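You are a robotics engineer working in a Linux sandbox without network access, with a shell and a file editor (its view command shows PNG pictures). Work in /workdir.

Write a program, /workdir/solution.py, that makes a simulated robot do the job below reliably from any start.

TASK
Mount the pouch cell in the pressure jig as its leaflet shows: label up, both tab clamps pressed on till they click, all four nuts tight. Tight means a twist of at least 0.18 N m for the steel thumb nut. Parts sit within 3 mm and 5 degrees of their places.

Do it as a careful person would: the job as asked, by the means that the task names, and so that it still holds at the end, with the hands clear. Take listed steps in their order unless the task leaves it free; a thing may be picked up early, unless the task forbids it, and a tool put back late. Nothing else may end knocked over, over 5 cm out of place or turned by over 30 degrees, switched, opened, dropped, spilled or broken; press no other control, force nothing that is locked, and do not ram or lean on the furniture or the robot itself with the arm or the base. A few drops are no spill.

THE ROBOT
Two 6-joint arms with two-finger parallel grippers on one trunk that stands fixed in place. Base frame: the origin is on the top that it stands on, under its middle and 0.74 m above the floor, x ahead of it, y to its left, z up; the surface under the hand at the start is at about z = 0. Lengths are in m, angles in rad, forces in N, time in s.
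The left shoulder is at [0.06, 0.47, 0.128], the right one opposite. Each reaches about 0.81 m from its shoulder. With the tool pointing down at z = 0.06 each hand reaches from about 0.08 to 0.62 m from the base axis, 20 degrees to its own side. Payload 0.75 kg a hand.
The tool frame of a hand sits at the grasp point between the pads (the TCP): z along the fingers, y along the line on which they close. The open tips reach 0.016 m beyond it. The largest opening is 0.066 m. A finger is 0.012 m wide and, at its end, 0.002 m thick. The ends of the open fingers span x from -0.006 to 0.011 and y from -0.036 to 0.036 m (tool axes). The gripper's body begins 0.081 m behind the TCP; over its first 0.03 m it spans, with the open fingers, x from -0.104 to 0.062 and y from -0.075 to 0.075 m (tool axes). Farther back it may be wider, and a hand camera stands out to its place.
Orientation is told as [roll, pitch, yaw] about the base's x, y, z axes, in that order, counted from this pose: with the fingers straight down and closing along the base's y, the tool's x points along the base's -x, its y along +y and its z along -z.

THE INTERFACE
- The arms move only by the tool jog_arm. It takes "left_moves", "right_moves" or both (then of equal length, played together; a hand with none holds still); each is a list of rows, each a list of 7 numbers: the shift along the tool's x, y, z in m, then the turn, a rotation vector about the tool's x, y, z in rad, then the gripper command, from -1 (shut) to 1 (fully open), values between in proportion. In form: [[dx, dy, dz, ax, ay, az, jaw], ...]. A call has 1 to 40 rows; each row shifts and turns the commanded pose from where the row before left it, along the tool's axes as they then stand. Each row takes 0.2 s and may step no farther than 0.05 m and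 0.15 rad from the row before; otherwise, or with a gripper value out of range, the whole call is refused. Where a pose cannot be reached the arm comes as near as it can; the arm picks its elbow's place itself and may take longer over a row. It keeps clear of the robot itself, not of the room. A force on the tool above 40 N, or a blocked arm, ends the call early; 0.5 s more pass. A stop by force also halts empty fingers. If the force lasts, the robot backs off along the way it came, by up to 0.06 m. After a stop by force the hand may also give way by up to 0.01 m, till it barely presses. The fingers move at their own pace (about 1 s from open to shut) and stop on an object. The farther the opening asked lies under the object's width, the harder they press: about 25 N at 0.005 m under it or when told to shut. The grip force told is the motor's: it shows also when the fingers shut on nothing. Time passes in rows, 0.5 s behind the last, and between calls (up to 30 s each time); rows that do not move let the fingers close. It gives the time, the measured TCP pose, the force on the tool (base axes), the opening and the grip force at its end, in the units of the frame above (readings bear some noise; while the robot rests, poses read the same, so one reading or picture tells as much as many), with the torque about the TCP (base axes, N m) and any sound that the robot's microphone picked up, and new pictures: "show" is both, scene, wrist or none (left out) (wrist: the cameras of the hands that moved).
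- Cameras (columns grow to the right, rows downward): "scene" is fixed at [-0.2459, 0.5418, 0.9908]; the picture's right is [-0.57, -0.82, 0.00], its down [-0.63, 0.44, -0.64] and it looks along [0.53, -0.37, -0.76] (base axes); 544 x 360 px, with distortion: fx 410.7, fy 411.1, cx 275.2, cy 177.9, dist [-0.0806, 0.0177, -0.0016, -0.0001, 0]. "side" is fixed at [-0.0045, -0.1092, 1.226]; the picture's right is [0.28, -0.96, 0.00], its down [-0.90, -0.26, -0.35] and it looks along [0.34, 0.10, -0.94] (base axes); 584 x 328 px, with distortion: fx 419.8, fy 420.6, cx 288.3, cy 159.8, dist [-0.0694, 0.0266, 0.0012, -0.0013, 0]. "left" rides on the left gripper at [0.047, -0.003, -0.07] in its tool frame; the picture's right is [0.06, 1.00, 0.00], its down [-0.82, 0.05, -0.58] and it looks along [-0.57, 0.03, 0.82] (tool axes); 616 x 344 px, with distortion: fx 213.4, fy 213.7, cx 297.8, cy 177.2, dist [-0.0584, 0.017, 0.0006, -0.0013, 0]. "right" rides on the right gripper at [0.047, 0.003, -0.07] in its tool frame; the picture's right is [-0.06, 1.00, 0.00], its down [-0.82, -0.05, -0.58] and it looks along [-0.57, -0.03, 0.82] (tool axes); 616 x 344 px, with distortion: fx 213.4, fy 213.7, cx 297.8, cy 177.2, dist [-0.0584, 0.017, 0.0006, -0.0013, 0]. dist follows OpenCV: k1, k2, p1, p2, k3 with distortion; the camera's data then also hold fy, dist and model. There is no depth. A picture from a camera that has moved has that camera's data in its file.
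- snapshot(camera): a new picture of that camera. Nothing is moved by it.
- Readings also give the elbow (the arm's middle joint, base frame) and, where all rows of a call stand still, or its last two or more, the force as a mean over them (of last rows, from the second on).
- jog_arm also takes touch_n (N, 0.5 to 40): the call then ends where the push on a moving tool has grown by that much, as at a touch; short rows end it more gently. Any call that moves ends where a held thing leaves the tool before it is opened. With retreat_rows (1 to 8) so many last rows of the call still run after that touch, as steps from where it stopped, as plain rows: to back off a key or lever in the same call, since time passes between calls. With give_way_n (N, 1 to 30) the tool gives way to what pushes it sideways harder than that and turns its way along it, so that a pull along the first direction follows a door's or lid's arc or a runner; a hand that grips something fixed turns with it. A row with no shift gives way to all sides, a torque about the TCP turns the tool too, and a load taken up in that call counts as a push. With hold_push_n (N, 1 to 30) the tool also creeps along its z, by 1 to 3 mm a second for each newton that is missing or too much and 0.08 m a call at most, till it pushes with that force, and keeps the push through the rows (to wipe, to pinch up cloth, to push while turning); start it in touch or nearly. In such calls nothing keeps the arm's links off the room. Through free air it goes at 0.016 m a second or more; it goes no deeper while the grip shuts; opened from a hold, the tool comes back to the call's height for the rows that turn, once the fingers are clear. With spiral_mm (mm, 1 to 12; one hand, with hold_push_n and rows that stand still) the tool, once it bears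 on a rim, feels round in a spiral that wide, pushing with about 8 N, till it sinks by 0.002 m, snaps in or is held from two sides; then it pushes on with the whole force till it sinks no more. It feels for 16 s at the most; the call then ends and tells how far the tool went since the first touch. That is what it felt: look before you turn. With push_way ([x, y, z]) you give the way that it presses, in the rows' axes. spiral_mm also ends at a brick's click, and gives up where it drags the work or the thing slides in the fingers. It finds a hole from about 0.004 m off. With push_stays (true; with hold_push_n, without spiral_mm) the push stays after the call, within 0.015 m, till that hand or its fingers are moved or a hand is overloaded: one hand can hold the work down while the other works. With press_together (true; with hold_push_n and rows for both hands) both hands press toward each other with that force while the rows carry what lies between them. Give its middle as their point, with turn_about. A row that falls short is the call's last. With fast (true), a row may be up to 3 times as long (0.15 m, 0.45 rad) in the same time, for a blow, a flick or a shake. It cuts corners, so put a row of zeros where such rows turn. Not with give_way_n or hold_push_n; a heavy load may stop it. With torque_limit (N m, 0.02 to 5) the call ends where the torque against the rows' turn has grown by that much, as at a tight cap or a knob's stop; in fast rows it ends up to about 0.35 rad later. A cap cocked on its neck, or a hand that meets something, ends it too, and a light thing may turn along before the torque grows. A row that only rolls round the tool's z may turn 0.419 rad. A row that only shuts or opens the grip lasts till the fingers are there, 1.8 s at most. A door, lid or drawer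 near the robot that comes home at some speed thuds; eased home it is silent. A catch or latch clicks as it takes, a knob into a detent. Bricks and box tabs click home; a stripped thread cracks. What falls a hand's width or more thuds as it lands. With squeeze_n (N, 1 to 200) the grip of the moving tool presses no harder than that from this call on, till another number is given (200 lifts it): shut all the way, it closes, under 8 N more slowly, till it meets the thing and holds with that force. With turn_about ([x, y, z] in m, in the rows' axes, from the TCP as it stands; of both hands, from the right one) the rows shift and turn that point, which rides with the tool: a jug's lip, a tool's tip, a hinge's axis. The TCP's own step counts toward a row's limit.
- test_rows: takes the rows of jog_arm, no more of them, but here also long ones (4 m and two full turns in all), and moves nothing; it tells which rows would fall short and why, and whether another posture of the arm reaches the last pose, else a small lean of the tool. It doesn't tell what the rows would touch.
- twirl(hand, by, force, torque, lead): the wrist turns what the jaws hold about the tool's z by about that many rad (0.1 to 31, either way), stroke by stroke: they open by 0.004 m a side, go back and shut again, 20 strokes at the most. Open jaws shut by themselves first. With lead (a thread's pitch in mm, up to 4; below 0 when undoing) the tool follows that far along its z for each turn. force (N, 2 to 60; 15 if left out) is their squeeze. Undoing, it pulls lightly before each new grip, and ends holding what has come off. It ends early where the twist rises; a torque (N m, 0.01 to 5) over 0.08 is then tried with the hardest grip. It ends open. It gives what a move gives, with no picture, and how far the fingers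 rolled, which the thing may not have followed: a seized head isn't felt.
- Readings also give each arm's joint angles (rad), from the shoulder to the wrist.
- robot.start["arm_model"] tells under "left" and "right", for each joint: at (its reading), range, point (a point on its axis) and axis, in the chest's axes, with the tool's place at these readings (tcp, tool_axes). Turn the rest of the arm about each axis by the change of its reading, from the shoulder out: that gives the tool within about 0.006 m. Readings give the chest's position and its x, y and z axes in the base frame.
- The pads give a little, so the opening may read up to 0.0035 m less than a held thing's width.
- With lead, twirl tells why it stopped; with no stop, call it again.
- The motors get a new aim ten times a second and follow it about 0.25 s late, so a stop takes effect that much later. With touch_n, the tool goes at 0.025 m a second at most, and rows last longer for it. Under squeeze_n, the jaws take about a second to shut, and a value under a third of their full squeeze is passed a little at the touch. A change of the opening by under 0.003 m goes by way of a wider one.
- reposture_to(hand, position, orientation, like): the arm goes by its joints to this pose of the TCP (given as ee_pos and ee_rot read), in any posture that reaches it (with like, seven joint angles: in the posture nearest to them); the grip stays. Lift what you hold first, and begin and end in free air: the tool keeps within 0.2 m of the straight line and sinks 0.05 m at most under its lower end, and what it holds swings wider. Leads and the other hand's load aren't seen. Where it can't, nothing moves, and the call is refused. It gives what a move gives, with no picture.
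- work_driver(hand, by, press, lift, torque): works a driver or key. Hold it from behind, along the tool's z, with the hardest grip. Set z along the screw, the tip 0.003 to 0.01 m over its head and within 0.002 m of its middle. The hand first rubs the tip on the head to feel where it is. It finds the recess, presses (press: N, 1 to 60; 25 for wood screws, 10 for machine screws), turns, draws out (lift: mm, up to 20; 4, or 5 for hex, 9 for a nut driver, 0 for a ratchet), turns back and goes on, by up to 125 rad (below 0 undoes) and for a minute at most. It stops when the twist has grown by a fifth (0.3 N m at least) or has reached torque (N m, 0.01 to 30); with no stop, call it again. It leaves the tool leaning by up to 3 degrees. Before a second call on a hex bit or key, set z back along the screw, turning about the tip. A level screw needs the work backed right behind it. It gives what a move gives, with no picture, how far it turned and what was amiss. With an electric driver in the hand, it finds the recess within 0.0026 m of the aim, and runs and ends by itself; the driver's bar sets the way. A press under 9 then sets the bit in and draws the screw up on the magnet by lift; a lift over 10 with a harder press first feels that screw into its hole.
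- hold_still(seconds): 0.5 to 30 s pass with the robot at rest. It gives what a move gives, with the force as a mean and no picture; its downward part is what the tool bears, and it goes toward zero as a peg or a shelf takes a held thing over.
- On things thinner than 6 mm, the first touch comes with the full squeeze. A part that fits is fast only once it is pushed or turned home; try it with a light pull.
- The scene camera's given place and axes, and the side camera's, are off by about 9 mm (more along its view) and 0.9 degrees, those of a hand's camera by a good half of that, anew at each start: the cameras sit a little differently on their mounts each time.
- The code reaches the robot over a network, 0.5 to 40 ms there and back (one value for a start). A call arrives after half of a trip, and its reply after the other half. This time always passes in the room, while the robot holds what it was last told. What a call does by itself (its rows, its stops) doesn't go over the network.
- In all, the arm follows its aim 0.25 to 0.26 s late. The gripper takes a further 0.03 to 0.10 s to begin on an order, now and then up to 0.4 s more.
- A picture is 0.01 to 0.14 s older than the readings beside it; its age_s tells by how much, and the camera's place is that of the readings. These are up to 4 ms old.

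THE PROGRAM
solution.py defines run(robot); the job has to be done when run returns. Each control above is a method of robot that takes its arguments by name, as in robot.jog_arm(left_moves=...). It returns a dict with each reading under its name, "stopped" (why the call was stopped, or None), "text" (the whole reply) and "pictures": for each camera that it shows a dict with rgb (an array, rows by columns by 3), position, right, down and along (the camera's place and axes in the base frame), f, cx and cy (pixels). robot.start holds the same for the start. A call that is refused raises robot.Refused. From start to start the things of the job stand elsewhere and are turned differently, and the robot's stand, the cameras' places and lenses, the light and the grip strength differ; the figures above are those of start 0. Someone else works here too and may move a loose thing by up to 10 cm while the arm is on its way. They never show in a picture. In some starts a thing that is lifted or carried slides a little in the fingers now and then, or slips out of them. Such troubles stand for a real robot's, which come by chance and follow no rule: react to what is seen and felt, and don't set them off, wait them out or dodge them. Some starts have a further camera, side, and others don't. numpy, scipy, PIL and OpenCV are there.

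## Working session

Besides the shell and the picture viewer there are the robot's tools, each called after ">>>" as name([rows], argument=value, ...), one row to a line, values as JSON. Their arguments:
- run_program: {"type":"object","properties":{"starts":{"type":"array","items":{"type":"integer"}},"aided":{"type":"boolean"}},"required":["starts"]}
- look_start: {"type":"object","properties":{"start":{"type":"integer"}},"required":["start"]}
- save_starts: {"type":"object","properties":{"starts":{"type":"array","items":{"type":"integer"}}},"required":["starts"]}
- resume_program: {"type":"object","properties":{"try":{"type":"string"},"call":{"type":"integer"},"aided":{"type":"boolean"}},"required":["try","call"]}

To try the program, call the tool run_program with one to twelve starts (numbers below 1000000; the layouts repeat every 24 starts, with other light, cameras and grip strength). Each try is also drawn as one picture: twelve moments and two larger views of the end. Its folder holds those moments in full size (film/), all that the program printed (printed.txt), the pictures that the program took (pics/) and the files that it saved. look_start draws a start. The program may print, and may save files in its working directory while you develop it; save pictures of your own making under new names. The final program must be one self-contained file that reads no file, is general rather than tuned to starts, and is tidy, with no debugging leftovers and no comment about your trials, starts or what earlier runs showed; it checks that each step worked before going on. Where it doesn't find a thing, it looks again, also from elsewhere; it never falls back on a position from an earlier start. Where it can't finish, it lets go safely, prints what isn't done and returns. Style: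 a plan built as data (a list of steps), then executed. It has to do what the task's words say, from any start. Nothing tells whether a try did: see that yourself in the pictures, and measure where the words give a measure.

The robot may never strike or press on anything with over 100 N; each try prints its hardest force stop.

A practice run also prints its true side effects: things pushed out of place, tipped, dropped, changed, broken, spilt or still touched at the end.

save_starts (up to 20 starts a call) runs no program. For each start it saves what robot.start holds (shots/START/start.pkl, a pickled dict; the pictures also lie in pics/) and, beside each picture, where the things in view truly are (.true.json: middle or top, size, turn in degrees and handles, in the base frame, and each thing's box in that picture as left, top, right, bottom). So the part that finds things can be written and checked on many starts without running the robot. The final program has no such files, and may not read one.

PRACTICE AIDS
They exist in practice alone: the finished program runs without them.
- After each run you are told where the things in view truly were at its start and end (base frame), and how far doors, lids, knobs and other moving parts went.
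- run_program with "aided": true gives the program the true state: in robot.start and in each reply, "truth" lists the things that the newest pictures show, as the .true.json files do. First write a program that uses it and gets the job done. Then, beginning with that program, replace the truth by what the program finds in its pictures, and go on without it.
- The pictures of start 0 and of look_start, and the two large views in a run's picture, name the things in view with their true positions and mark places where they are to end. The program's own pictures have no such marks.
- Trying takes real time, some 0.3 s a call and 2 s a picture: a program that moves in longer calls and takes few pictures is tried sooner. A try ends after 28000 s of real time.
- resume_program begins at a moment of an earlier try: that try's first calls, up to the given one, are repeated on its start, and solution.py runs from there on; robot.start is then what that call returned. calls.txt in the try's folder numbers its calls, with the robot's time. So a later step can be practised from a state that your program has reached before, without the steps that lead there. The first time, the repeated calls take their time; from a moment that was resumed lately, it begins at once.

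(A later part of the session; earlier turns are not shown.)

>>> run_program(starts=[52,53,54,55,56,57,59,61,63,69,70,71], aided=true)

```text
start 52: the program ran to its end; ended at 949 s after 671 calls; force stops 0; side effects: none; picture: runs/031_start52/film.png
truly, at the start (base frame, m): jig base middle [0.3, 0.208, 0.056], turned 167.0 degrees; silicone pad middle [0.129, 0.176, 0.004], turned 170.0 degrees; silicone pad middle [0.27, 0.44, 0.01], turned -90.0 degrees; pouch cell middle [0.371, 0.434, 0.011], turned -119.0 degrees; pressure plate middle [0.475, 0.28, 0.02], turned -90.0 degrees; black top plate middle [0.482, 0.077, 0.021], turned -179.0 degrees; blue spring middle [0.107, 0.313, 0.015], turned 110.0 degrees; blue spring middle [0.177, 0.07, 0.015], turned 118.0 degrees; blue spring middle [0.359, -0.042, 0.021], turned -136.0 degrees; blue spring middle [0.42, -0.014, 0.021], turned -139.0 degrees; black tab clamp middle [0.507, -0.099, 0.014], turned 154.0 degrees; red tab clamp middle [0.531, 0.449, 0.016], turned 149.0 degrees; steel thumb nut middle [0.269, -0.034, 0.013], turned 178.0 degrees; steel thumb nut middle [0.269, 0.057, 0.013], turned -110.0 degrees; steel thumb nut middle [0.363, 0.076, 0.013], turned 35.0 degrees; steel thumb nut middle [0.204, -0.007, 0.01], turned 135.0 degrees
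truly, at the end (base frame, m): jig base middle [0.3, 0.208, 0.056], turned 167.0 degrees; silicone pad middle [0.295, 0.186, 0.026], turned 168.0 degrees; silicone pad middle [0.27, 0.44, 0.01], turned -90.0 degrees; pouch cell middle [0.299, 0.203, 0.035], turned 168.0 degrees; pressure plate middle [0.475, 0.28, 0.02], turned -90.0 degrees; black top plate middle [0.482, 0.077, 0.021], turned -179.0 degrees; blue spring middle [0.107, 0.313, 0.015], turned 110.0 degrees; blue spring middle [0.177, 0.07, 0.015], turned 118.0 degrees; blue spring middle [0.359, -0.042, 0.021], turned -136.0 degrees; blue spring middle [0.42, -0.014, 0.021], turned -139.0 degrees; black tab clamp middle [0.118, 0.109, 0.01], turned -42.0 degrees; red tab clamp middle [0.294, 0.256, 0.041], turned 168.0 degrees; steel thumb nut middle [0.269, -0.034, 0.013], turned 178.0 degrees; steel thumb nut middle [0.269, 0.057, 0.013], turned -110.0 degrees; steel thumb nut middle [0.363, 0.076, 0.013], turned 35.0 degrees; steel thumb nut middle [0.204, -0.007, 0.01], turned 135.0 degrees
press on the black clamp: there is no way to grip the black tab clamp
press on the black clamp: there is no way to grip the black tab clamp
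press on the black clamp: there is no way to grip the black tab clamp
press on the black clamp: there is no way to grip the black tab clamp
press on the black clamp: there is no way to grip the black tab clamp
Not done: press on the black clamp; lay in the upper pad; put on the pressure plate; put on spring 1; put on spring 2; put on spring 3; put on spring 4; put on the top plate; screw on nut 1; screw on nut 2; screw on nut 3; screw on nut 4; tighten nut 1; tighten nut 2; tighten nut 3; tighten nut 4; go over nut 1 again; go over nut 2 again; go over nut 3 again; go over nut 4 again

start 53: the program ran to its end; ended at 441 s after 239 calls; force stops 2, the hardest at 52 N; side effects: none; picture: runs/031_start53/film.png
truly, at the start (base frame, m): jig base middle [0.297, 0.21, 0.056], turned -90.0 degrees; silicone pad middle [0.135, 0.352, 0.004], turned -4.0 degrees; silicone pad middle [0.27, 0.44, 0.01], turned -90.0 degrees; pouch cell middle [0.393, 0.453, 0.011], turned 65.0 degrees; pressure plate middle [0.459, 0.271, 0.02], turned -169.0 degrees; black top plate middle [0.475, 0.12, 0.021], turned -90.0 degrees; blue spring middle [0.126, 0.172, 0.015], turned 17.0 degrees; blue spring middle [0.215, -0.094, 0.015], turned 159.0 degrees; blue spring middle [0.408, 0.122, 0.021], turned 123.0 degrees; blue spring middle [0.281, -0.062, 0.021], turned -177.0 degrees; black tab clamp middle [0.192, 0.115, 0.014], turned 81.0 degrees; red tab clamp middle [0.498, 0.419, 0.016], turned -76.0 degrees; steel thumb nut middle [0.554, -0.041, 0.007], turned 101.0 degrees; steel thumb nut middle [0.17, 0.18, 0.007], turned 163.0 degrees; steel thumb nut middle [0.297, 0.312, 0.013], turned -23.0 degrees; steel thumb nut middle [0.358, -0.038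, 0.013], turned -163.0 degrees
truly, at the end (base frame, m): jig base middle [0.297, 0.211, 0.056], turned -91.0 degrees; silicone pad middle [0.32, 0.211, 0.034], turned -91.0 degrees; silicone pad middle [0.32, 0.21, 0.026], turned -91.0 degrees; pouch cell middle [0.393, 0.453, 0.011], turned 65.0 degrees; pressure plate middle [0.459, 0.271, 0.02], turned -169.0 degrees; black top plate middle [0.475, 0.12, 0.021], turned -90.0 degrees; blue spring middle [0.126, 0.172, 0.015], turned 17.0 degrees; blue spring middle [0.215, -0.094, 0.015], turned 159.0 degrees; blue spring middle [0.408, 0.122, 0.021], turned 123.0 degrees; blue spring middle [0.281, -0.062, 0.021], turned -177.0 degrees; black tab clamp middle [0.192, 0.115, 0.014], turned 81.0 degrees; red tab clamp middle [0.498, 0.419, 0.016], turned -76.0 degrees; steel thumb nut middle [0.554, -0.041, 0.007], turned 101.0 degrees; steel thumb nut middle [0.17, 0.18, 0.007], turned 163.0 degrees; steel thumb nut middle [0.297, 0.312, 0.013], turned -23.0 degrees; steel thumb nut middle [0.358, -0.038, 0.013], turned -163.0 degrees
lay in the lower pad: the arm did not get through: stopped in row 14 (left hand): the held thing left the tool; the commanded pose is now the measured one
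lay in the lower pad: the silicone pad does not lie flat between the guides
lay in the lower pad: the arm did not get through: stopped in row 7 (left hand): the force on the tool passed its limit at 44 N (the readings are from after the stop); the commanded pose is now the measured one
lay in the lower pad: the arm did not get through: stopped in row 6 (left hand): the force on the tool passed its limit at 52 N (the readings are from after the stop); the commanded pose is now the measured one
lay in the lower pad: the fingers do not get down round the silicone pad
Not done: lay in the lower pad; lay in the cell, label up; press on the red clamp; press on the black clamp; lay in the upper pad; put on the pressure plate; put on spring 1; put on spring 2; put on spring 3; put on spring 4; put on the top plate; screw on nut 1; screw on nut 2; screw on nut 3; screw on nut 4; tighten nut 1; tighten nut 2; tighten nut 3; tighten nut 4; go over nut 1 again; go over nut 2 again; go over nut 3 again; go over nut 4 again

start 54: the program ran to its end; ended at 1551 s after 906 calls; force stops 0; side effects: none; picture: runs/031_start54/film.png
truly, at the start (base frame, m): jig base middle [0.271, 0.173, 0.056], turned -90.0 degrees; silicone pad middle [0.189, 0.364, 0.008], turned 171.0 degrees; silicone pad middle [0.251, 0.442, 0.01], turned 175.0 degrees; pouch cell middle [0.353, 0.346, 0.011], turned 180.0 degrees; pressure plate middle [0.475, 0.28, 0.02], turned -90.0 degrees; black top plate middle [0.475, 0.12, 0.021], turned -90.0 degrees; blue spring middle [0.245, 0.335, 0.021], turned 168.0 degrees; blue spring middle [0.21, -0.096, 0.007], turned 163.0 degrees; blue spring middle [0.17, 0.186, 0.015], turned -156.0 degrees; blue spring middle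 [0.497, -0.077, 0.021], turned 109.0 degrees; black tab clamp middle [0.633, -0.031, 0.01], turned 57.0 degrees; red tab clamp middle [0.55, 0.359, 0.01], turned -154.0 degrees; steel thumb nut middle [0.091, 0.239, 0.007], turned -93.0 degrees; steel thumb nut middle [0.368, -0.067, 0.013], turned -77.0 degrees; steel thumb nut middle [0.397, 0.245, 0.013], turned 173.0 degrees; steel thumb nut middle [0.118, 0.052, 0.007], turned 79.0 degrees
truly, at the end (base frame, m): jig base middle [0.27, 0.177, 0.056], turned -94.0 degrees; silicone pad middle [0.292, 0.175, 0.025], turned 86.0 degrees; silicone pad middle [0.292, 0.175, 0.043], turned -94.0 degrees; pouch cell middle [0.274, 0.176, 0.034], turned -94.0 degrees; pressure plate middle [0.293, 0.175, 0.061], turned -94.0 degrees; black top plate middle [0.293, 0.176, 0.1], turned -95.0 degrees; blue spring middle [0.266, 0.227, 0.07], turned 154.0 degrees; blue spring middle [0.326, 0.223, 0.069], turned -71.0 degrees; blue spring middle [0.258, 0.128, 0.071], turned 153.0 degrees; black tab clamp middle [0.225, 0.196, 0.041], turned -94.0 degrees; red tab clamp middle [0.223, 0.165, 0.04], turned -93.0 degrees; steel thumb nut middle [0.319, 0.123, 0.1], turned -1.0 degrees; steel thumb nut middle [0.326, 0.223, 0.099], turned 15.0 degrees; steel thumb nut middle [0.266, 0.227, 0.1], turned -76.0 degrees; steel thumb nut middle [0.259, 0.128, 0.101], turned -127.0 degrees; jig kit board middle [0.375, 0.21, 0.01], turned -90.0 degrees
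press on the black clamp: there is no way to grip the black tab clamp
put on spring 3: the fingers do not get down round the spring
The nut at (-50, -30) resists 0.235 N m.
The nut at (50, 30) resists 0.199 N m.
The nut at (50, -30) resists 0.214 N m.
The nut at (-50, 30) resists 0.228 N m.
The nut at (-50, -30) resists 0.205 N m.
The nut at (50, 30) resists 0.199 N m.
The nut at (50, -30) resists 0.202 N m.
The nut at (-50, 30) resists 0.205 N m.
The cell is mounted.

start 55: the program ran to its end; ended at 1535 s after 910 calls; force stops 0; side effects: none; picture: runs/031_start55/film.png
truly, at the start (base frame, m): jig base middle [0.297, 0.21, 0.056], turned -90.0 degrees; silicone pad middle [0.356, 0.428, 0.01], turned -41.0 degrees; silicone pad middle [0.257, 0.318, 0.01], turned 89.0 degrees; pouch cell middle [0.118, 0.238, 0.005], turned -87.0 degrees; pressure plate middle [0.455, 0.31, 0.02], turned -6.0 degrees; black top plate middle [0.491, 0.146, 0.021], turned 45.0 degrees; blue spring middle [0.191, -0.036, 0.015], turned -37.0 degrees; blue spring middle [0.196, 0.144, 0.015], turned -89.0 degrees; blue spring middle [0.314, -0.066, 0.021], turned 76.0 degrees; blue spring middle [0.216, 0.076, 0.021], turned -96.0 degrees; black tab clamp middle [0.397, -0.09, 0.01], turned 111.0 degrees; red tab clamp middle [0.489, 0.402, 0.016], turned -78.0 degrees; steel thumb nut middle [0.305, 0.115, 0.013], turned -4.0 degrees; steel thumb nut middle [0.085, 0.012, 0.007], turned 40.0 degrees; steel thumb nut middle [0.266, 0.045, 0.013], turned -98.0 degrees; steel thumb nut middle [0.402, 0.02, 0.013], turned 163.0 degrees
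truly, at the end (base frame, m): jig base middle [0.296, 0.211, 0.056], turned -93.0 degrees; silicone pad middle [0.318, 0.211, 0.044], turned -93.0 degrees; silicone pad middle [0.318, 0.21, 0.026], turned -93.0 degrees; pouch cell middle [0.3, 0.211, 0.035], turned -93.0 degrees; pressure plate middle [0.319, 0.21, 0.061], turned -93.0 degrees; black top plate middle [0.318, 0.21, 0.1], turned 87.0 degrees; blue spring middle [0.285, 0.162, 0.071], turned -72.0 degrees; blue spring middle [0.345, 0.159, 0.071], turned -69.0 degrees; black tab clamp middle [0.251, 0.23, 0.041], turned -92.0 degrees; red tab clamp middle [0.249, 0.198, 0.041], turned -93.0 degrees; steel thumb nut middle [0.286, 0.162, 0.101], turned 53.0 degrees; steel thumb nut middle [0.351, 0.259, 0.1], turned 37.0 degrees; steel thumb nut middle [0.291, 0.262, 0.1], turned 149.0 degrees; steel thumb nut middle [0.346, 0.159, 0.101], turned -71.0 degrees; jig kit board middle [0.375, 0.21, 0.01], turned -90.0 degrees; grey t-shirt middle [0.37, -0.468, 0.03], its own corners (two of the hem, then the upper outer ends) [[0.424, -0.538, 0.005], [0.407, -0.556, 0.006], [0.341, -0.51, 0.005], [0.358, -0.532, 0.005]], the middle of its top edge [0.337, -0.41, 0.032], 14% lying open
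screw on nut 4: the arm did not get through: stopped in row 8 (left hand): the held thing left the tool; the commanded pose is now the measured one
The nut at (-50, -30) resists 0.235 N m.
The nut at (50, 30) resists 0.206 N m.
The nut at (50, -30) resists 0.206 N m.
The nut at (-50, 30) resists 0.228 N m.
The nut at (-50, -30) resists 0.205 N m.
The nut at (50, 30) resists 0.199 N m.
The nut at (50, -30) resists 0.205 N m.
The nut at (-50, 30) resists 0.205 N m.
The cell is mounted.

start 56: the program ran to its end; ended at 1568 s after 959 calls; force stops 0; side effects: none; picture: runs/031_start56/film.png
truly, at the start (base frame, m): jig base middle [0.196, 0.199, 0.053], turned -3.0 degrees; silicone pad middle [0.098, 0.335, 0.004], turned -156.0 degrees; silicone pad middle [0.362, 0.315, 0.01], turned 154.0 degrees; pouch cell middle [0.375, 0.46, 0.011], turned 86.0 degrees; pressure plate middle [0.457, 0.315, 0.02], turned 92.0 degrees; black top plate middle [0.475, 0.12, 0.021], turned -90.0 degrees; blue spring middle [0.31, 0.063, 0.021], turned 59.0 degrees; blue spring middle [0.41, 0.199, 0.021], turned 115.0 degrees; blue spring middle [0.24, 0.296, 0.021], turned -78.0 degrees; blue spring middle [0.557, -0.067, 0.015], turned -56.0 degrees; black tab clamp middle [0.216, -0.035, 0.016], turned 13.0 degrees; red tab clamp middle [0.498, 0.419, 0.017], turned 147.0 degrees; steel thumb nut middle [0.506, -0.069, 0.013], turned -159.0 degrees; steel thumb nut middle [0.384, 0.114, 0.013], turned 110.0 degrees; steel thumb nut middle [0.192, 0.062, 0.007], turned -27.0 degrees; steel thumb nut middle [0.302, 0.015, 0.013], turned 17.0 degrees
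truly, at the end (base frame, m): jig base middle [0.193, 0.197, 0.053], turned -5.0 degrees; silicone pad middle [0.196, 0.219, 0.023], turned 176.0 degrees; silicone pad middle [0.196, 0.219, 0.041], turned 175.0 degrees; pouch cell middle [0.194, 0.201, 0.032], turned -5.0 degrees; pressure plate middle [0.194, 0.219, 0.058], turned -5.0 degrees; black top plate middle [0.192, 0.219, 0.097], turned 175.0 degrees; blue spring middle [0.147, 0.253, 0.064], turned 57.0 degrees; blue spring middle [0.241, 0.186, 0.071], turned 108.0 degrees; blue spring middle [0.141, 0.194, 0.065], turned -57.0 degrees; blue spring middle [0.246, 0.245, 0.07], turned -26.0 degrees; black tab clamp middle [0.174, 0.152, 0.037], turned -6.0 degrees; red tab clamp middle [0.205, 0.15, 0.039], turned -5.0 degrees; steel thumb nut middle [0.145, 0.254, 0.094], turned -107.0 degrees; steel thumb nut middle [0.244, 0.245, 0.1], turned 106.0 degrees; steel thumb nut middle [0.239, 0.185, 0.101], turned 12.0 degrees; steel thumb nut middle [0.14, 0.194, 0.094], turned -111.0 degrees
lay in the lower pad: the silicone pad is no longer where it was
press on the red clamp: the red tab clamp has not clicked onto its terminal
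press on the red clamp: the red tab clamp has not clicked onto its terminal
The nut at (-50, -30) resists 0.235 N m.
The nut at (50, 30) resists 0.214 N m.
The nut at (50, -30) resists 0.228 N m.
The nut at (-50, 30) resists 0.228 N m.
The nut at (-50, -30) resists 0.205 N m.
The nut at (50, 30) resists 0.202 N m.
The nut at (50, -30) resists 0.205 N m.
The nut at (-50, 30) resists 0.205 N m.
The cell is mounted.

start 57: the program ran to its end; ended at 1382 s after 840 calls; force stops 0; side effects: none; picture: runs/031_start57/film.png
truly, at the start (base frame, m): jig base middle [0.298, 0.21, 0.056], turned -90.0 degrees; silicone pad middle [0.19, 0.428, 0.008], turned -172.0 degrees; silicone pad middle [0.309, 0.441, 0.01], turned 99.0 degrees; pouch cell middle [0.176, 0.211, 0.005], turned 4.0 degrees; pressure plate middle [0.491, 0.345, 0.02], turned 88.0 degrees; black top plate middle [0.475, 0.12, 0.021], turned -90.0 degrees; blue spring middle [0.563, 0.175, 0.007], turned 92.0 degrees; blue spring middle [0.163, 0.11, 0.015], turned -40.0 degrees; blue spring middle [0.537, -0.058, 0.021], turned -92.0 degrees; blue spring middle [0.408, -0.095, 0.007], turned 0.0 degrees; black tab clamp middle [0.208, -0.028, 0.013], turned -66.0 degrees; red tab clamp middle [0.387, 0.383, 0.016], turned -68.0 degrees; steel thumb nut middle [0.526, 0.02, 0.013], turned -123.0 degrees; steel thumb nut middle [0.272, -0.072, 0.013], turned -47.0 degrees; steel thumb nut middle [0.191, 0.316, 0.007], turned -174.0 degrees; steel thumb nut middle [0.411, -0.005, 0.013], turned 83.0 degrees
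truly, at the end (base frame, m): jig base middle [0.297, 0.211, 0.056], turned -89.0 degrees; silicone pad middle [0.319, 0.211, 0.026], turned 91.0 degrees; silicone pad middle [0.32, 0.211, 0.043], turned 91.0 degrees; pouch cell middle [0.301, 0.212, 0.035], turned -89.0 degrees; pressure plate middle [0.32, 0.211, 0.061], turned 91.0 degrees; black top plate middle [0.319, 0.212, 0.1], turned -90.0 degrees; blue spring middle [0.349, 0.261, 0.07], turned 90.0 degrees; blue spring middle [0.288, 0.261, 0.07], turned -21.0 degrees; blue spring middle [0.35, 0.161, 0.071], turned 24.0 degrees; blue spring middle [0.29, 0.161, 0.071], turned -177.0 degrees; black tab clamp middle [0.251, 0.227, 0.041], turned -89.0 degrees; red tab clamp middle [0.251, 0.195, 0.04], turned -88.0 degrees; steel thumb nut middle [0.29, 0.161, 0.101], turned 6.0 degrees; steel thumb nut middle [0.289, 0.261, 0.1], turned -160.0 degrees; steel thumb nut middle [0.117, 0.36, 0.007], turned -163.0 degrees; steel thumb nut middle [0.35, 0.162, 0.101], turned -75.0 degrees
put on spring 2: the fingers do not get down round the spring
screw on nut 1: the thumb nut is no longer where it was
screw on nut 4: the arm did not get through: out of reach
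screw on nut 4: the arm did not get through: out of reach
screw on nut 4: the arm did not get through: out of reach
screw on nut 4: the arm did not get through: out of reach
screw on nut 4: the arm did not get through: out of reach
Not done: screw on nut 4; tighten nut 1; tighten nut 2; tighten nut 3; tighten nut 4; go over nut 1 again; go over nut 2 again; go over nut 3 again; go over nut 4 again

start 59: the program ran to its end; ended at 1640 s after 995 calls; force stops 0; side effects: none; picture: runs/031_start59/film.png
truly, at the start (base frame, m): jig base middle [0.295, 0.195, 0.056], turned 96.0 degrees; silicone pad middle [0.3, 0.067, 0.01], turned 3.0 degrees; silicone pad middle [0.187, 0.425, 0.008], turned -162.0 degrees; pouch cell middle [0.382, 0.455, 0.011], turned -105.0 degrees; pressure plate middle [0.492, 0.271, 0.02], turned 51.0 degrees; black top plate middle [0.475, 0.12, 0.021], turned -90.0 degrees; blue spring middle [0.191, 0.021, 0.015], turned 113.0 degrees; blue spring middle [0.261, -0.013, 0.021], turned -141.0 degrees; blue spring middle [0.428, 0.007, 0.021], turned 129.0 degrees; blue spring middle [0.363, -0.051, 0.021], turned -135.0 degrees; black tab clamp middle [0.477, 0.026, 0.016], turned -44.0 degrees; red tab clamp middle [0.36, 0.332, 0.016], turned -161.0 degrees; steel thumb nut middle [0.145, 0.11, 0.007], turned 66.0 degrees; steel thumb nut middle [0.529, -0.019, 0.013], turned 12.0 degrees; steel thumb nut middle [0.372, -0.007, 0.013], turned -1.0 degrees; steel thumb nut middle [0.504, -0.067, 0.013], turned -116.0 degrees
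truly, at the end (base frame, m): jig base middle [0.294, 0.196, 0.056], turned 93.0 degrees; silicone pad middle [0.271, 0.196, 0.026], turned 93.0 degrees; silicone pad middle [0.271, 0.196, 0.043], turned 92.0 degrees; pouch cell middle [0.29, 0.196, 0.035], turned 93.0 degrees; pressure plate middle [0.271, 0.195, 0.061], turned 93.0 degrees; black top plate middle [0.271, 0.195, 0.1], turned -87.0 degrees; blue spring middle [0.303, 0.147, 0.07], turned 87.0 degrees; blue spring middle [0.244, 0.144, 0.069], turned 84.0 degrees; blue spring middle [0.299, 0.247, 0.072], turned -112.0 degrees; black tab clamp middle [0.341, 0.183, 0.041], turned 93.0 degrees; red tab clamp middle [0.339, 0.214, 0.042], turned 95.0 degrees; steel thumb nut middle [0.239, 0.244, 0.101], turned 76.0 degrees; steel thumb nut middle [0.299, 0.247, 0.102], turned 80.0 degrees; steel thumb nut middle [0.304, 0.147, 0.1], turned 59.0 degrees; steel thumb nut middle [0.244, 0.144, 0.099], turned -149.0 degrees; jig kit board middle [0.375, 0.21, 0.01], turned -90.0 degrees
press on the black clamp: the black tab clamp is no longer where it was
put on spring 1: the spring has turned too far in the fingers
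The nut at (-50, -30) resists 0.235 N m.
The nut at (50, 30) resists 0.185 N m.
The nut at (50, -30) resists 0.206 N m.
The nut at (-50, 30) resists 0.214 N m.
The nut at (-50, -30) resists 0.205 N m.
The nut at (50, 30) resists 0.194 N m.
The nut at (50, -30) resists 0.202 N m.
The nut at (-50, 30) resists 0.205 N m.
The cell is mounted.

start 61: the program ran to its end; ended at 430 s after 227 calls; force stops 3, the hardest at 53 N; side effects: none; picture: runs/031_start61/film.png
truly, at the start (base frame, m): jig base middle [0.18, 0.203, 0.053], turned -34.0 degrees; silicone pad middle [0.242, 0.361, 0.01], turned -180.0 degrees; silicone pad middle [0.27, 0.44, 0.01], turned -90.0 degrees; pouch cell middle [0.438, 0.389, 0.011], turned -92.0 degrees; pressure plate middle [0.475, 0.28, 0.02], turned -90.0 degrees; black top plate middle [0.475, 0.12, 0.021], turned -90.0 degrees; blue spring middle [0.155, 0.064, 0.015], turned 52.0 degrees; blue spring middle [0.325, 0.315, 0.021], turned 157.0 degrees; blue spring middle [0.399, 0.135, 0.021], turned -178.0 degrees; blue spring middle [0.381, 0.051, 0.021], turned -98.0 degrees; black tab clamp middle [0.527, 0.003, 0.016], turned 103.0 degrees; red tab clamp middle [0.19, 0.478, 0.01], turned 55.0 degrees; steel thumb nut middle [0.483, -0.052, 0.013], turned 140.0 degrees; steel thumb nut middle [0.395, 0.326, 0.013], turned -160.0 degrees; steel thumb nut middle [0.308, -0.085, 0.011], turned -142.0 degrees; steel thumb nut middle [0.318, 0.134, 0.013], turned -81.0 degrees
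truly, at the end (base frame, m): jig base middle [0.181, 0.201, 0.053], turned -34.0 degrees; silicone pad middle [0.196, 0.22, 0.024], turned 146.0 degrees; silicone pad middle [0.27, 0.44, 0.01], turned -90.0 degrees; pouch cell middle [0.185, 0.206, 0.032], turned -35.0 degrees; pressure plate middle [0.475, 0.28, 0.02], turned -90.0 degrees; black top plate middle [0.475, 0.12, 0.021], turned -90.0 degrees; blue spring middle [0.155, 0.064, 0.015], turned 52.0 degrees; blue spring middle [0.325, 0.315, 0.021], turned 158.0 degrees; blue spring middle [0.399, 0.135, 0.021], turned -178.0 degrees; blue spring middle [0.381, 0.051, 0.021], turned -98.0 degrees; black tab clamp middle [0.527, 0.003, 0.016], turned 103.0 degrees; red tab clamp middle [0.19, 0.478, 0.01], turned 55.0 degrees; steel thumb nut middle [0.483, -0.052, 0.013], turned 140.0 degrees; steel thumb nut middle [0.395, 0.326, 0.013], turned -160.0 degrees; steel thumb nut middle [0.308, -0.086, 0.011], turned -142.0 degrees; steel thumb nut middle [0.318, 0.134, 0.013], turned -81.0 degrees
lay in the cell, label up: the pouch cell does not lie flat between the guides
lay in the cell, label up: the arm did not get through: stopped in row 6 (left hand): the force on the tool passed its limit at 53 N (the readings are from after the stop); the commanded pose is now the measured one
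lay in the cell, label up: the arm did not get through: stopped in row 6 (left hand): the force on the tool passed its limit at 43 N (the readings are from after the stop); the commanded pose is now the measured one
lay in the cell, label up: the arm did not get through: stopped in row 6 (left hand): the force on the tool passed its limit at 49 N (the readings are from after the stop); the commanded pose is now the measured one
lay in the cell, label up: the fingers do not get down round the pouch cell
Not done: lay in the cell, label up; press on the red clamp; press on the black clamp; lay in the upper pad; put on the pressure plate; put on spring 1; put on spring 2; put on spring 3; put on spring 4; put on the top plate; screw on nut 1; screw on nut 2; screw on nut 3; screw on nut 4; tighten nut 1; tighten nut 2; tighten nut 3; tighten nut 4; go over nut 1 again; go over nut 2 again; go over nut 3 again; go over nut 4 again

start 63: the program ran to its end; ended at 337 s after 210 calls; force stops 4, the hardest at 41 N; side effects: pj clamp black is still touched; picture: runs/031_start63/film.png
truly, at the start (base frame, m): jig base middle [0.297, 0.21, 0.056], turned -90.0 degrees; silicone pad middle [0.306, 0.056, 0.01], turned -91.0 degrees; silicone pad middle [0.529, 0.379, 0.01], turned -95.0 degrees; pouch cell middle [0.379, 0.395, 0.011], turned -90.0 degrees; pressure plate middle [0.436, 0.271, 0.02], turned 95.0 degrees; black top plate middle [0.475, 0.12, 0.021], turned -90.0 degrees; blue spring middle [0.196, 0.364, 0.015], turned 179.0 degrees; blue spring middle [0.175, 0.261, 0.015], turned 32.0 degrees; blue spring middle [0.351, -0.055, 0.021], turned 128.0 degrees; blue spring middle [0.106, 0.149, 0.015], turned 111.0 degrees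; black tab clamp middle [0.294, -0.101, 0.014], turned -156.0 degrees; red tab clamp middle [0.404, 0.475, 0.016], turned 48.0 degrees; steel thumb nut middle [0.23, -0.042, 0.013], turned -153.0 degrees; steel thumb nut middle [0.469, 0.028, 0.013], turned 111.0 degrees; steel thumb nut middle [0.467, -0.043, 0.013], turned -64.0 degrees; steel thumb nut middle [0.159, 0.036, 0.007], turned -176.0 degrees
truly, at the end (base frame, m): jig base middle [0.298, 0.21, 0.056], turned -90.0 degrees; silicone pad middle [0.374, 0.012, 0.01], turned -92.0 degrees; silicone pad middle [0.32, 0.21, 0.026], turned -90.0 degrees; pouch cell middle [0.302, 0.209, 0.035], turned -90.0 degrees; pressure plate middle [0.436, 0.271, 0.02], turned 95.0 degrees; black top plate middle [0.475, 0.12, 0.021], turned -90.0 degrees; blue spring middle [0.196, 0.364, 0.015], turned 179.0 degrees; blue spring middle [0.175, 0.261, 0.015], turned 32.0 degrees; blue spring middle [0.351, -0.055, 0.021], turned 128.0 degrees; blue spring middle [0.106, 0.149, 0.015], turned 111.0 degrees; black tab clamp middle [0.123, 0.222, 0.165], turned -165.0 degrees; red tab clamp middle [0.252, 0.194, 0.041], turned -90.0 degrees; steel thumb nut middle [0.23, -0.042, 0.013], turned -153.0 degrees; steel thumb nut middle [0.469, 0.028, 0.013], turned 111.0 degrees; steel thumb nut middle [0.467, -0.043, 0.013], turned -64.0 degrees; steel thumb nut middle [0.159, 0.036, 0.007], turned -176.0 degrees
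lay in the lower pad: the silicone pad is no longer where it was
press on the black clamp: the black tab clamp is no longer where it was
press on the black clamp: the arm did not get through: stopped in row 20 (left hand): the force on the tool passed its limit at 41 N (the readings are from after the stop); the commanded pose is now the measured one
get clear: the arm did not get through: stopped in row 10 (left hand): the force on the tool passed its limit at 40 N (the readings are from after the stop); the commanded pose is now the measured one
get clear: the arm did not get through: stopped in row 6 (left hand): the force on the tool passed its limit at 40 N (the readings are from after the stop); the commanded pose is now the measured one
get clear: the arm did not get through: stopped in row 6 (left hand): the force on the tool passed its limit at 40 N (the readings are from after the stop); the commanded pose is now the measured one
Not done: press on the black clamp; lay in the upper pad; put on the pressure plate; put on spring 1; put on spring 2; put on spring 3; put on spring 4; put on the top plate; screw on nut 1; screw on nut 2; screw on nut 3; screw on nut 4; tighten nut 1; tighten nut 2; tighten nut 3; tighten nut 4; go over nut 1 again; go over nut 2 again; go over nut 3 again; go over nut 4 again

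start 69: the program ran to its end; ended at 1599 s after 949 calls; force stops 0; side effects: none; picture: runs/031_start69/film.png
truly, at the start (base frame, m): jig base middle [0.201, 0.203, 0.053], turned -12.0 degrees; silicone pad middle [0.4, 0.475, 0.01], turned 96.0 degrees; silicone pad middle [0.245, 0.339, 0.01], turned 119.0 degrees; pouch cell middle [0.379, 0.395, 0.011], turned -90.0 degrees; pressure plate middle [0.43, 0.282, 0.02], turned 74.0 degrees; black top plate middle [0.495, 0.095, 0.021], turned 1.0 degrees; blue spring middle [0.194, -0.011, 0.007], turned 100.0 degrees; blue spring middle [0.389, 0.068, 0.021], turned 101.0 degrees; blue spring middle [0.359, 0.106, 0.021], turned 144.0 degrees; blue spring middle [0.332, -0.036, 0.021], turned -158.0 degrees; black tab clamp middle [0.548, -0.062, 0.014], turned 0.0 degrees; red tab clamp middle [0.525, 0.474, 0.016], turned 81.0 degrees; steel thumb nut middle [0.53, 0.0, 0.013], turned 95.0 degrees; steel thumb nut middle [0.126, 0.074, 0.007], turned 98.0 degrees; steel thumb nut middle [0.429, -0.009, 0.013], turned -144.0 degrees; steel thumb nut middle [0.43, -0.057, 0.013], turned 176.0 degrees
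truly, at the end (base frame, m): jig base middle [0.185, 0.211, 0.053], turned -27.0 degrees; silicone pad middle [0.197, 0.23, 0.023], turned -27.0 degrees; silicone pad middle [0.196, 0.231, 0.041], turned -27.0 degrees; pouch cell middle [0.187, 0.214, 0.032], turned -27.0 degrees; pressure plate middle [0.195, 0.231, 0.059], turned -27.0 degrees; black top plate middle [0.192, 0.232, 0.098], turned -28.0 degrees; blue spring middle [0.164, 0.281, 0.065], turned -139.0 degrees; blue spring middle [0.136, 0.228, 0.065], turned 57.0 degrees; blue spring middle [0.253, 0.235, 0.071], turned 128.0 degrees; blue spring middle [0.225, 0.182, 0.071], turned 173.0 degrees; black tab clamp middle [0.151, 0.177, 0.037], turned -29.0 degrees; red tab clamp middle [0.178, 0.163, 0.04], turned -23.0 degrees; steel thumb nut middle [0.162, 0.281, 0.095], turned -129.0 degrees; steel thumb nut middle [0.223, 0.182, 0.101], turned 151.0 degrees; steel thumb nut middle [0.135, 0.228, 0.095], turned 4.0 degrees; steel thumb nut middle [0.251, 0.235, 0.101], turned 155.0 degrees
put on spring 3: the fingers do not get down round the spring
The nut at (-50, -30) resists 0.235 N m.
The nut at (50, 30) resists 0.206 N m.
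The nut at (50, -30) resists 0.221 N m.
The nut at (-50, 30) resists 0.235 N m.
The nut at (-50, -30) resists 0.205 N m.
The nut at (50, 30) resists 0.199 N m.
go over nut 2 again: the arm did not get through: out of reach
The nut at (50, 30) resists 0.205 N m.
go over nut 2 again: the arm did not get through: out of reach
The nut at (50, 30) resists 0.205 N m.
go over nut 2 again: the arm did not get through: out of reach
The nut at (50, 30) resists 0.205 N m.
go over nut 2 again: the arm did not get through: out of reach
The nut at (50, 30) resists 0.205 N m.
go over nut 2 again: the arm did not get through: out of reach
Not done: go over nut 2 again; go over nut 3 again; go over nut 4 again

start 70: the program ran to its end; ended at 1893 s after 1298 calls; force stops 0; side effects: none; picture: runs/031_start70/film.png
truly, at the start (base frame, m): jig base middle [0.211, 0.185, 0.054], turned 97.0 degrees; silicone pad middle [0.27, 0.35, 0.01], turned -90.0 degrees; silicone pad middle [0.179, 0.345, 0.007], turned 126.0 degrees; pouch cell middle [0.206, 0.441, 0.011], turned 58.0 degrees; pressure plate middle [0.475, 0.28, 0.02], turned -90.0 degrees; black top plate middle [0.475, 0.12, 0.021], turned -90.0 degrees; blue spring middle [0.377, -0.095, 0.007], turned 0.0 degrees; blue spring middle [0.25, -0.05, 0.021], turned 75.0 degrees; blue spring middle [0.192, -0.075, 0.015], turned -149.0 degrees; blue spring middle [0.334, -0.05, 0.021], turned 97.0 degrees; black tab clamp middle [0.139, 0.015, 0.01], turned 92.0 degrees; red tab clamp middle [0.4, 0.35, 0.016], turned -90.0 degrees; steel thumb nut middle [0.549, -0.077, 0.01], turned -128.0 degrees; steel thumb nut middle [0.399, 0.124, 0.013], turned -43.0 degrees; steel thumb nut middle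 [0.425, -0.047, 0.013], turned 167.0 degrees; steel thumb nut middle [0.494, -0.065, 0.013], turned -12.0 degrees
truly, at the end (base frame, m): jig base middle [0.209, 0.184, 0.054], turned 96.0 degrees; silicone pad middle [0.187, 0.181, 0.04], turned -84.0 degrees; silicone pad middle [0.188, 0.182, 0.023], turned 96.0 degrees; pouch cell middle [0.205, 0.183, 0.033], turned 96.0 degrees; pressure plate middle [0.186, 0.182, 0.058], turned -84.0 degrees; black top plate middle [0.184, 0.181, 0.097], turned -84.0 degrees; blue spring middle [0.161, 0.128, 0.065], turned -1.0 degrees; blue spring middle [0.22, 0.135, 0.069], turned -135.0 degrees; blue spring middle [0.21, 0.234, 0.069], turned 102.0 degrees; black tab clamp middle [0.257, 0.172, 0.041], turned 96.0 degrees; red tab clamp middle [0.254, 0.204, 0.041], turned 97.0 degrees; steel thumb nut middle [0.55, -0.077, 0.01], turned -128.0 degrees; steel thumb nut middle [0.219, 0.135, 0.099], turned -172.0 degrees; steel thumb nut middle [0.149, 0.228, 0.096], turned -130.0 degrees; steel thumb nut middle [0.209, 0.234, 0.099], turned 147.0 degrees; jig kit board middle [0.375, 0.21, 0.01], turned -90.0 degrees
lay in the lower pad: the arm did not get through: out of reach
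lay in the cell, label up: the arm did not get through: out of reach
lay in the cell, label up: the arm did not get through: out of reach
screw on nut 4: the thumb nut is no longer where it was
screw on nut 4: no loose thumb nut is in sight
screw on nut 4: no loose thumb nut is in sight
screw on nut 4: no loose thumb nut is in sight
screw on nut 4: no loose thumb nut is in sight
Not done: screw on nut 4; tighten nut 1; tighten nut 2; tighten nut 3; tighten nut 4; go over nut 1 again; go over nut 2 again; go over nut 3 again; go over nut 4 again

start 71: the program ran to its end; ended at 852 s after 610 calls; force stops 0; side effects: none; picture: runs/031_start71/film.png
truly, at the start (base frame, m): jig base middle [0.297, 0.21, 0.056], turned -90.0 degrees; silicone pad middle [0.402, 0.407, 0.01], turned 77.0 degrees; silicone pad middle [0.207, 0.438, 0.01], turned -160.0 degrees; pouch cell middle [0.288, 0.444, 0.011], turned -177.0 degrees; pressure plate middle [0.475, 0.28, 0.02], turned -90.0 degrees; black top plate middle [0.322, -0.032, 0.021], turned -177.0 degrees; blue spring middle [0.109, -0.064, 0.015], turned 174.0 degrees; blue spring middle [0.344, 0.116, 0.021], turned -1.0 degrees; blue spring middle [0.168, 0.147, 0.015], turned -13.0 degrees; black tab clamp middle [0.329, 0.068, 0.016], turned 99.0 degrees; red tab clamp middle [0.568, 0.179, 0.01], turned -9.0 degrees; steel thumb nut middle [0.171, 0.248, 0.007], turned 74.0 degrees; steel thumb nut middle [0.425, 0.008, 0.013], turned -88.0 degrees; steel thumb nut middle [0.352, 0.307, 0.013], turned -45.0 degrees; steel thumb nut middle [0.216, 0.102, 0.013], turned -39.0 degrees; grey t-shirt middle [0.37, -0.468, 0.03], its own corners (two of the hem, then the upper outer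 ends) [[0.424, -0.538, 0.005], [0.407, -0.556, 0.006], [0.341, -0.51, 0.005], [0.358, -0.532, 0.005]], the middle of its top edge [0.337, -0.41, 0.032], 14% lying open
truly, at the end (base frame, m): jig base middle [0.298, 0.21, 0.056], turned -90.0 degrees; silicone pad middle [0.32, 0.209, 0.026], turned 90.0 degrees; silicone pad middle [0.207, 0.438, 0.01], turned -160.0 degrees; pouch cell middle [0.303, 0.209, 0.035], turned -90.0 degrees; pressure plate middle [0.475, 0.28, 0.02], turned -90.0 degrees; black top plate middle [0.322, -0.032, 0.021], turned -177.0 degrees; blue spring middle [0.109, -0.064, 0.015], turned 174.0 degrees; blue spring middle [0.344, 0.116, 0.021], turned -1.0 degrees; blue spring middle [0.168, 0.147, 0.015], turned -13.0 degrees; black tab clamp middle [0.329, 0.068, 0.016], turned 99.0 degrees; red tab clamp middle [0.342, 0.414, 0.016], turned -167.0 degrees; steel thumb nut middle [0.171, 0.248, 0.007], turned 74.0 degrees; steel thumb nut middle [0.425, 0.008, 0.013], turned -88.0 degrees; steel thumb nut middle [0.352, 0.307, 0.013], turned -45.0 degrees; steel thumb nut middle [0.216, 0.102, 0.013], turned -39.0 degrees; grey t-shirt middle [0.37, -0.468, 0.03], its own corners (two of the hem, then the upper outer ends) [[0.424, -0.538, 0.005], [0.407, -0.556, 0.006], [0.341, -0.51, 0.005], [0.358, -0.532, 0.005]], the middle of its top edge [0.337, -0.41, 0.032], 14% lying open
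press on the red clamp: there is no way to grip the red tab clamp
press on the red clamp: there is no way to grip the red tab clamp
press on the red clamp: there is no way to grip the red tab clamp
press on the red clamp: there is no way to grip the red tab clamp
press on the red clamp: there is no way to grip the red tab clamp
Not done: press on the red clamp; press on the black clamp; lay in the upper pad; put on the pressure plate; put on spring 1; put on spring 2; put on spring 3; put on spring 4; put on the top plate; screw on nut 1; screw on nut 2; screw on nut 3; screw on nut 4; tighten nut 1; tighten nut 2; tighten nut 3; tighten nut 4; go over nut 1 again; go over nut 2 again; go over nut 3 again; go over nut 4 again
```

```bash
cd /workdir; ./st 031 8; tail -3 /tmp/mem.log; sort -k3 -n /tmp/mem.log | tail -1
```

```text
## 031_start52 == press on the black clamp [117] 184.8 21:59
 press on the black clamp there is no way to grip the black tab clamp [247] [clip_on, bring, fetch]
 press on the black clamp there is no way to grip the black tab clamp [351] [clip_on, bring, fetch]
 press on the black clamp there is no way to grip the black tab clamp [455] [clip_on, bring, fetch]
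 press on the black clamp there is no way to grip the black tab clamp [558] [clip_on, bring, fetch]
 press on the black clamp there is no way to grip the black tab clamp [660] [clip_on, bring, fetch]
## 031_start53 == lay in the lower pad [37] 35.4 21:58
 lay in the lower pad the held thing left the tool [55] [lay_in, bring, glide]
 lay in the lower pad the silicone pad does not lie flat between the guides [151] [lay_in]
 lay in the lower pad the force on the tool passed its limit at 44 N  [181] [lay_in, take, settle, glide]
 lay in the lower pad the force on the tool passed its limit at 52 N  [203] [lay_in, take, settle, glide]
 lay in the lower pad the fingers do not get down round the silicone pad [228] [lay_in, take]
## 031_start54 == ALL DONE [905] 1550.0 22:28
 press on the black clamp there is no way to grip the black tab clamp [169] [clip_on, bring, fetch]
 put on spring 3 the fingers do not get down round the spring [362] [thread_on, take]
   HEARD [pop] [609]
## 031_start55 == ALL DONE [909] 1534.1 22:27
 screw on nut 4 the held thing left the tool [671] [screw_on, take, glide]
## 031_start56 == ALL DONE [958] 1566.7 22:28
 lay in the lower pad the silicone pad is no longer where it was [45] [lay_in, take, confirm]
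 press on the red clamp the red tab clamp has not clicked onto its terminal [180] [clip_on]
 press on the red clamp the red tab clamp has not clicked onto its terminal [234] [clip_on]
   HEARD [pop] [686]
## 031_start57 == screw on nut 4 [711] 1169.1 22:19
 put on spring 2 the fingers do not get down round the spring [278] [thread_on, take]
 screw on nut 1 the thumb nut is no longer where it was [491] [screw_on, take, confirm]
   HEARD [pop] [626]
 screw on nut 4 out of reach [761] [screw_on, take, travel, swing]
 screw on nut 4 out of reach [778] [screw_on, take, travel, swing]
 screw on nut 4 out of reach [795] [screw_on, take, travel, swing]
 screw on nut 4 out of reach [812] [screw_on, take, travel, swing]
 screw on nut 4 out of reach [829] [screw_on, take, travel, swing]
## 031_start59 == ALL DONE [994] 1638.4 22:31
 press on the black clamp the black tab clamp is no longer where it was [138] [clip_on, take, confirm]
 put on spring 1 the spring has turned too far in the fingers [331] [thread_on, enter, sight]
   HEARD [pop] [639]
## 031_start61 == lay in the cell, label up [64] 103.5 21:58
 lay in the cell, label up the pouch cell does not lie flat between the guides [113] [lay_in]
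 lay in the cell, label up the force on the tool passed its limit at 53 N  [143] [lay_in, take, settle, glide]
 lay in the cell, label up the force on the tool passed its limit at 43 N  [167] [lay_in, take, settle, glide]
 lay in the cell, label up the force on the tool passed its limit at 49 N  [189] [lay_in, take, settle, glide]
 lay in the cell, label up the fingers do not get down round the pouch cell [216] [lay_in, take]
## 031_start63 == press on the black clamp [163] 249.8 21:59
 lay in the lower pad the silicone pad is no longer where it was [45] [lay_in, take, confirm]
 press on the black clamp the black tab clamp is no longer where it was [171] [clip_on, take, confirm]
 press on the black clamp the force on the tool passed its limit at 41 N  [200] [clip_on, set_down, travel, swing]
 get clear the force on the tool passed its limit at 40 N  [203] [recover, recover, set_down, travel, swing]
 get clear the force on the tool passed its limit at 40 N  [206] [recover, recover, set_down, travel, swing]
 get clear the force on the tool passed its limit at 40 N  [209] [recover, recover, set_down, travel, swing]
## 031_start69 == go over nut 2 again [847] 1406.2 22:23
 put on spring 3 the fingers do not get down round the spring [354] [thread_on, take]
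   HEARD [pop] [617]
 go over nut 2 again out of reach [864] [tighten, open, play]
 go over nut 2 again out of reach [882] [tighten, open, play]
 go over nut 2 again out of reach [901] [tighten, open, play]
 go over nut 2 again out of reach [919] [tighten, open, play]
 go over nut 2 again out of reach [939] [tighten, open, play]
## 031_start70 == screw on nut 4 [739] 1221.6 22:20
 lay in the lower pad out of reach [46] [lay_in, take, glide]
 lay in the cell, label up out of reach [116] [lay_in, take, travel, swing]
 lay in the cell, label up out of reach [133] [lay_in, take, travel, swing]
   HEARD [pop] [661]
 screw on nut 4 the thumb nut is no longer where it was [747] [screw_on, take, confirm]
 screw on nut 4 no loose thumb nut is in sight [879] [screw_on, find]
 screw on nut 4 no loose thumb nut is in sight [1016] [screw_on, find]
 screw on nut 4 no loose thumb nut is in sight [1148] [screw_on, find]
## 031_start71 == press on the red clamp [89] 142.1 21:58
 press on the red clamp there is no way to grip the red tab clamp [183] [clip_on, bring, fetch]
 press on the red clamp there is no way to grip the red tab clamp [289] [clip_on, bring, fetch]
 press on the red clamp there is no way to grip the red tab clamp [393] [clip_on, bring, fetch]
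 press on the red clamp there is no way to grip the red tab clamp [498] [clip_on, bring, fetch]
 press on the red clamp there is no way to grip the red tab clamp [599] [clip_on, bring, fetch]
22:32:06 384 3 0.35
22:32:26 374 1 0.25
22:32:46 428 1 0.53
22:02:15 2090 25 7.14
```

```bash
cd /workdir && ./lg 031_start71 'red clamp' | grep 'inspect\|plan\|hold\|closed\|TROU' | head -24 | cut -c1-130; ./lg 031_start52 'black clamp' | grep 'inspect\|plan\|closed\|TROU' | head -24 | cut -c1-130
```

```text
 inspect red tab clamp [577.7 175.7   9.3] moved [ 0.3 -0.1  0.4] lean 90 score 0.33
 plan None (0.3, 5)
  closed 16.8 23.0N
  hold [ 0.4 -0.3 -0.1] [0.5 0.6 3.6] 0.68/0.68 n1 open 16.8 [107]
  hold [ 0.3 -0.2 -0. ] [0.1 0.  0.5] 0.66/0.66 n1 open 16.8 [109]
 inspect red tab clamp [408.8 394.8  15.6] moved [-0.4  0.3 -0.7] lean 90 score 0.33
 plan None (0.1, 5)
  closed 17.0 23.5N
  hold [ 0.7 -0.7 -0.1] [0.8 1.2 3.5] 0.67/0.67 n1 open 17.0 [128]
  hold [ 0.2 -0.1 -0.1] [0.5 0.4 0.2] 0.66/0.66 n1 open 17.0 [130]
 inspect red tab clamp [398.5 395.   15.6] moved [-0.7  0.1 -0.9] lean 90 score 0.35
 plan None (0.1, 5)
  closed 16.9 23.0N
  hold [ 0.4 -0.8 -0.1] [0.4 1.  3.7] 0.68/0.68 n1 open 16.9 [150]
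  hold [ 0.1 -0.1 -0. ] [0.2 0.2 0.2] 0.68/0.68 n1 open 16.9 [152]
 inspect red tab clamp [398.6 394.8  15.8] moved [-0.8  0.1 -0.2] lean 90 score 0.30
 plan None (0.1, 5)
  closed 16.9 23.2N
  hold [ 0.6 -0.9 -0.1] [0.6 1.1 3.5] 0.67/0.67 n1 open 16.9 [171]
  hold [ 0.2 -0.1 -0. ] [0.4 0.1 0.3] 0.66/0.66 n1 open 16.9 [173]
 inspect red tab clamp [398.5 405.   15.5] moved [-0.9  0.1 -0.2] lean 90 score 0.35
TROUBLE press on the red clamp there is no way to grip the red tab clamp [183] ['clip_on', 'bring', 'fetch']
 inspect red tab clamp [398.6 405.2  15.5] moved [ 0.1  0.2 -0. ] lean 90 score 0.33
 plan None (0.1, 5)
 inspect black tab clamp [508.8 -95.9   9.2] moved [-0.5  5.7 -1.8] lean 0 score 0.20
 plan None (13.5, 45)
  closed 26.6 25.7N
 inspect black tab clamp [120.4 105.3   9.9] moved [ 0.5 -6.  -2.6] lean 88 score 0.46
 plan None (0.2, 7)
  closed 16.9 18.1N
 inspect black tab clamp [116.  111.5  10. ] moved [0.4 0.9 0. ] lean 88 score 0.46
 plan None (0.1, 5)
  closed 17.3 18.4N
 inspect black tab clamp [116.3 110.8  10.3] moved [ 0.3 -0.   0.5] lean 88 score 0.46
 plan None (0.1, 5)
  closed 16.9 18.5N
 inspect black tab clamp [116.  110.6   9.5] moved [ 0.2 -0.1 -1.1] lean 90 score 0.47
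TROUBLE press on the black clamp there is no way to grip the black tab clamp [247] ['clip_on', 'bring', 'fetch']
 inspect black tab clamp [116.3 110.7   9.7] moved [0.3 0.  0.2] lean 90 score 0.49
 plan None (0.1, 5)
  closed 16.9 18.7N
 inspect black tab clamp [115.5 111.4   9.5] moved [ 0.3  0.1 -0.4] lean 90 score 0.47
 plan None (0.1, 5)
  closed 17.3 18.5N
 inspect black tab clamp [115.7 112.1   9.6] moved [ 0.9  0.3 -1.6] lean 90 score 0.46
 plan None (0.1, 5)
  closed 17.3 18.5N
 inspect black tab clamp [115.4 110.    9.8] moved [ 0.5  0.4 -1. ] lean 90 score 0.47
```

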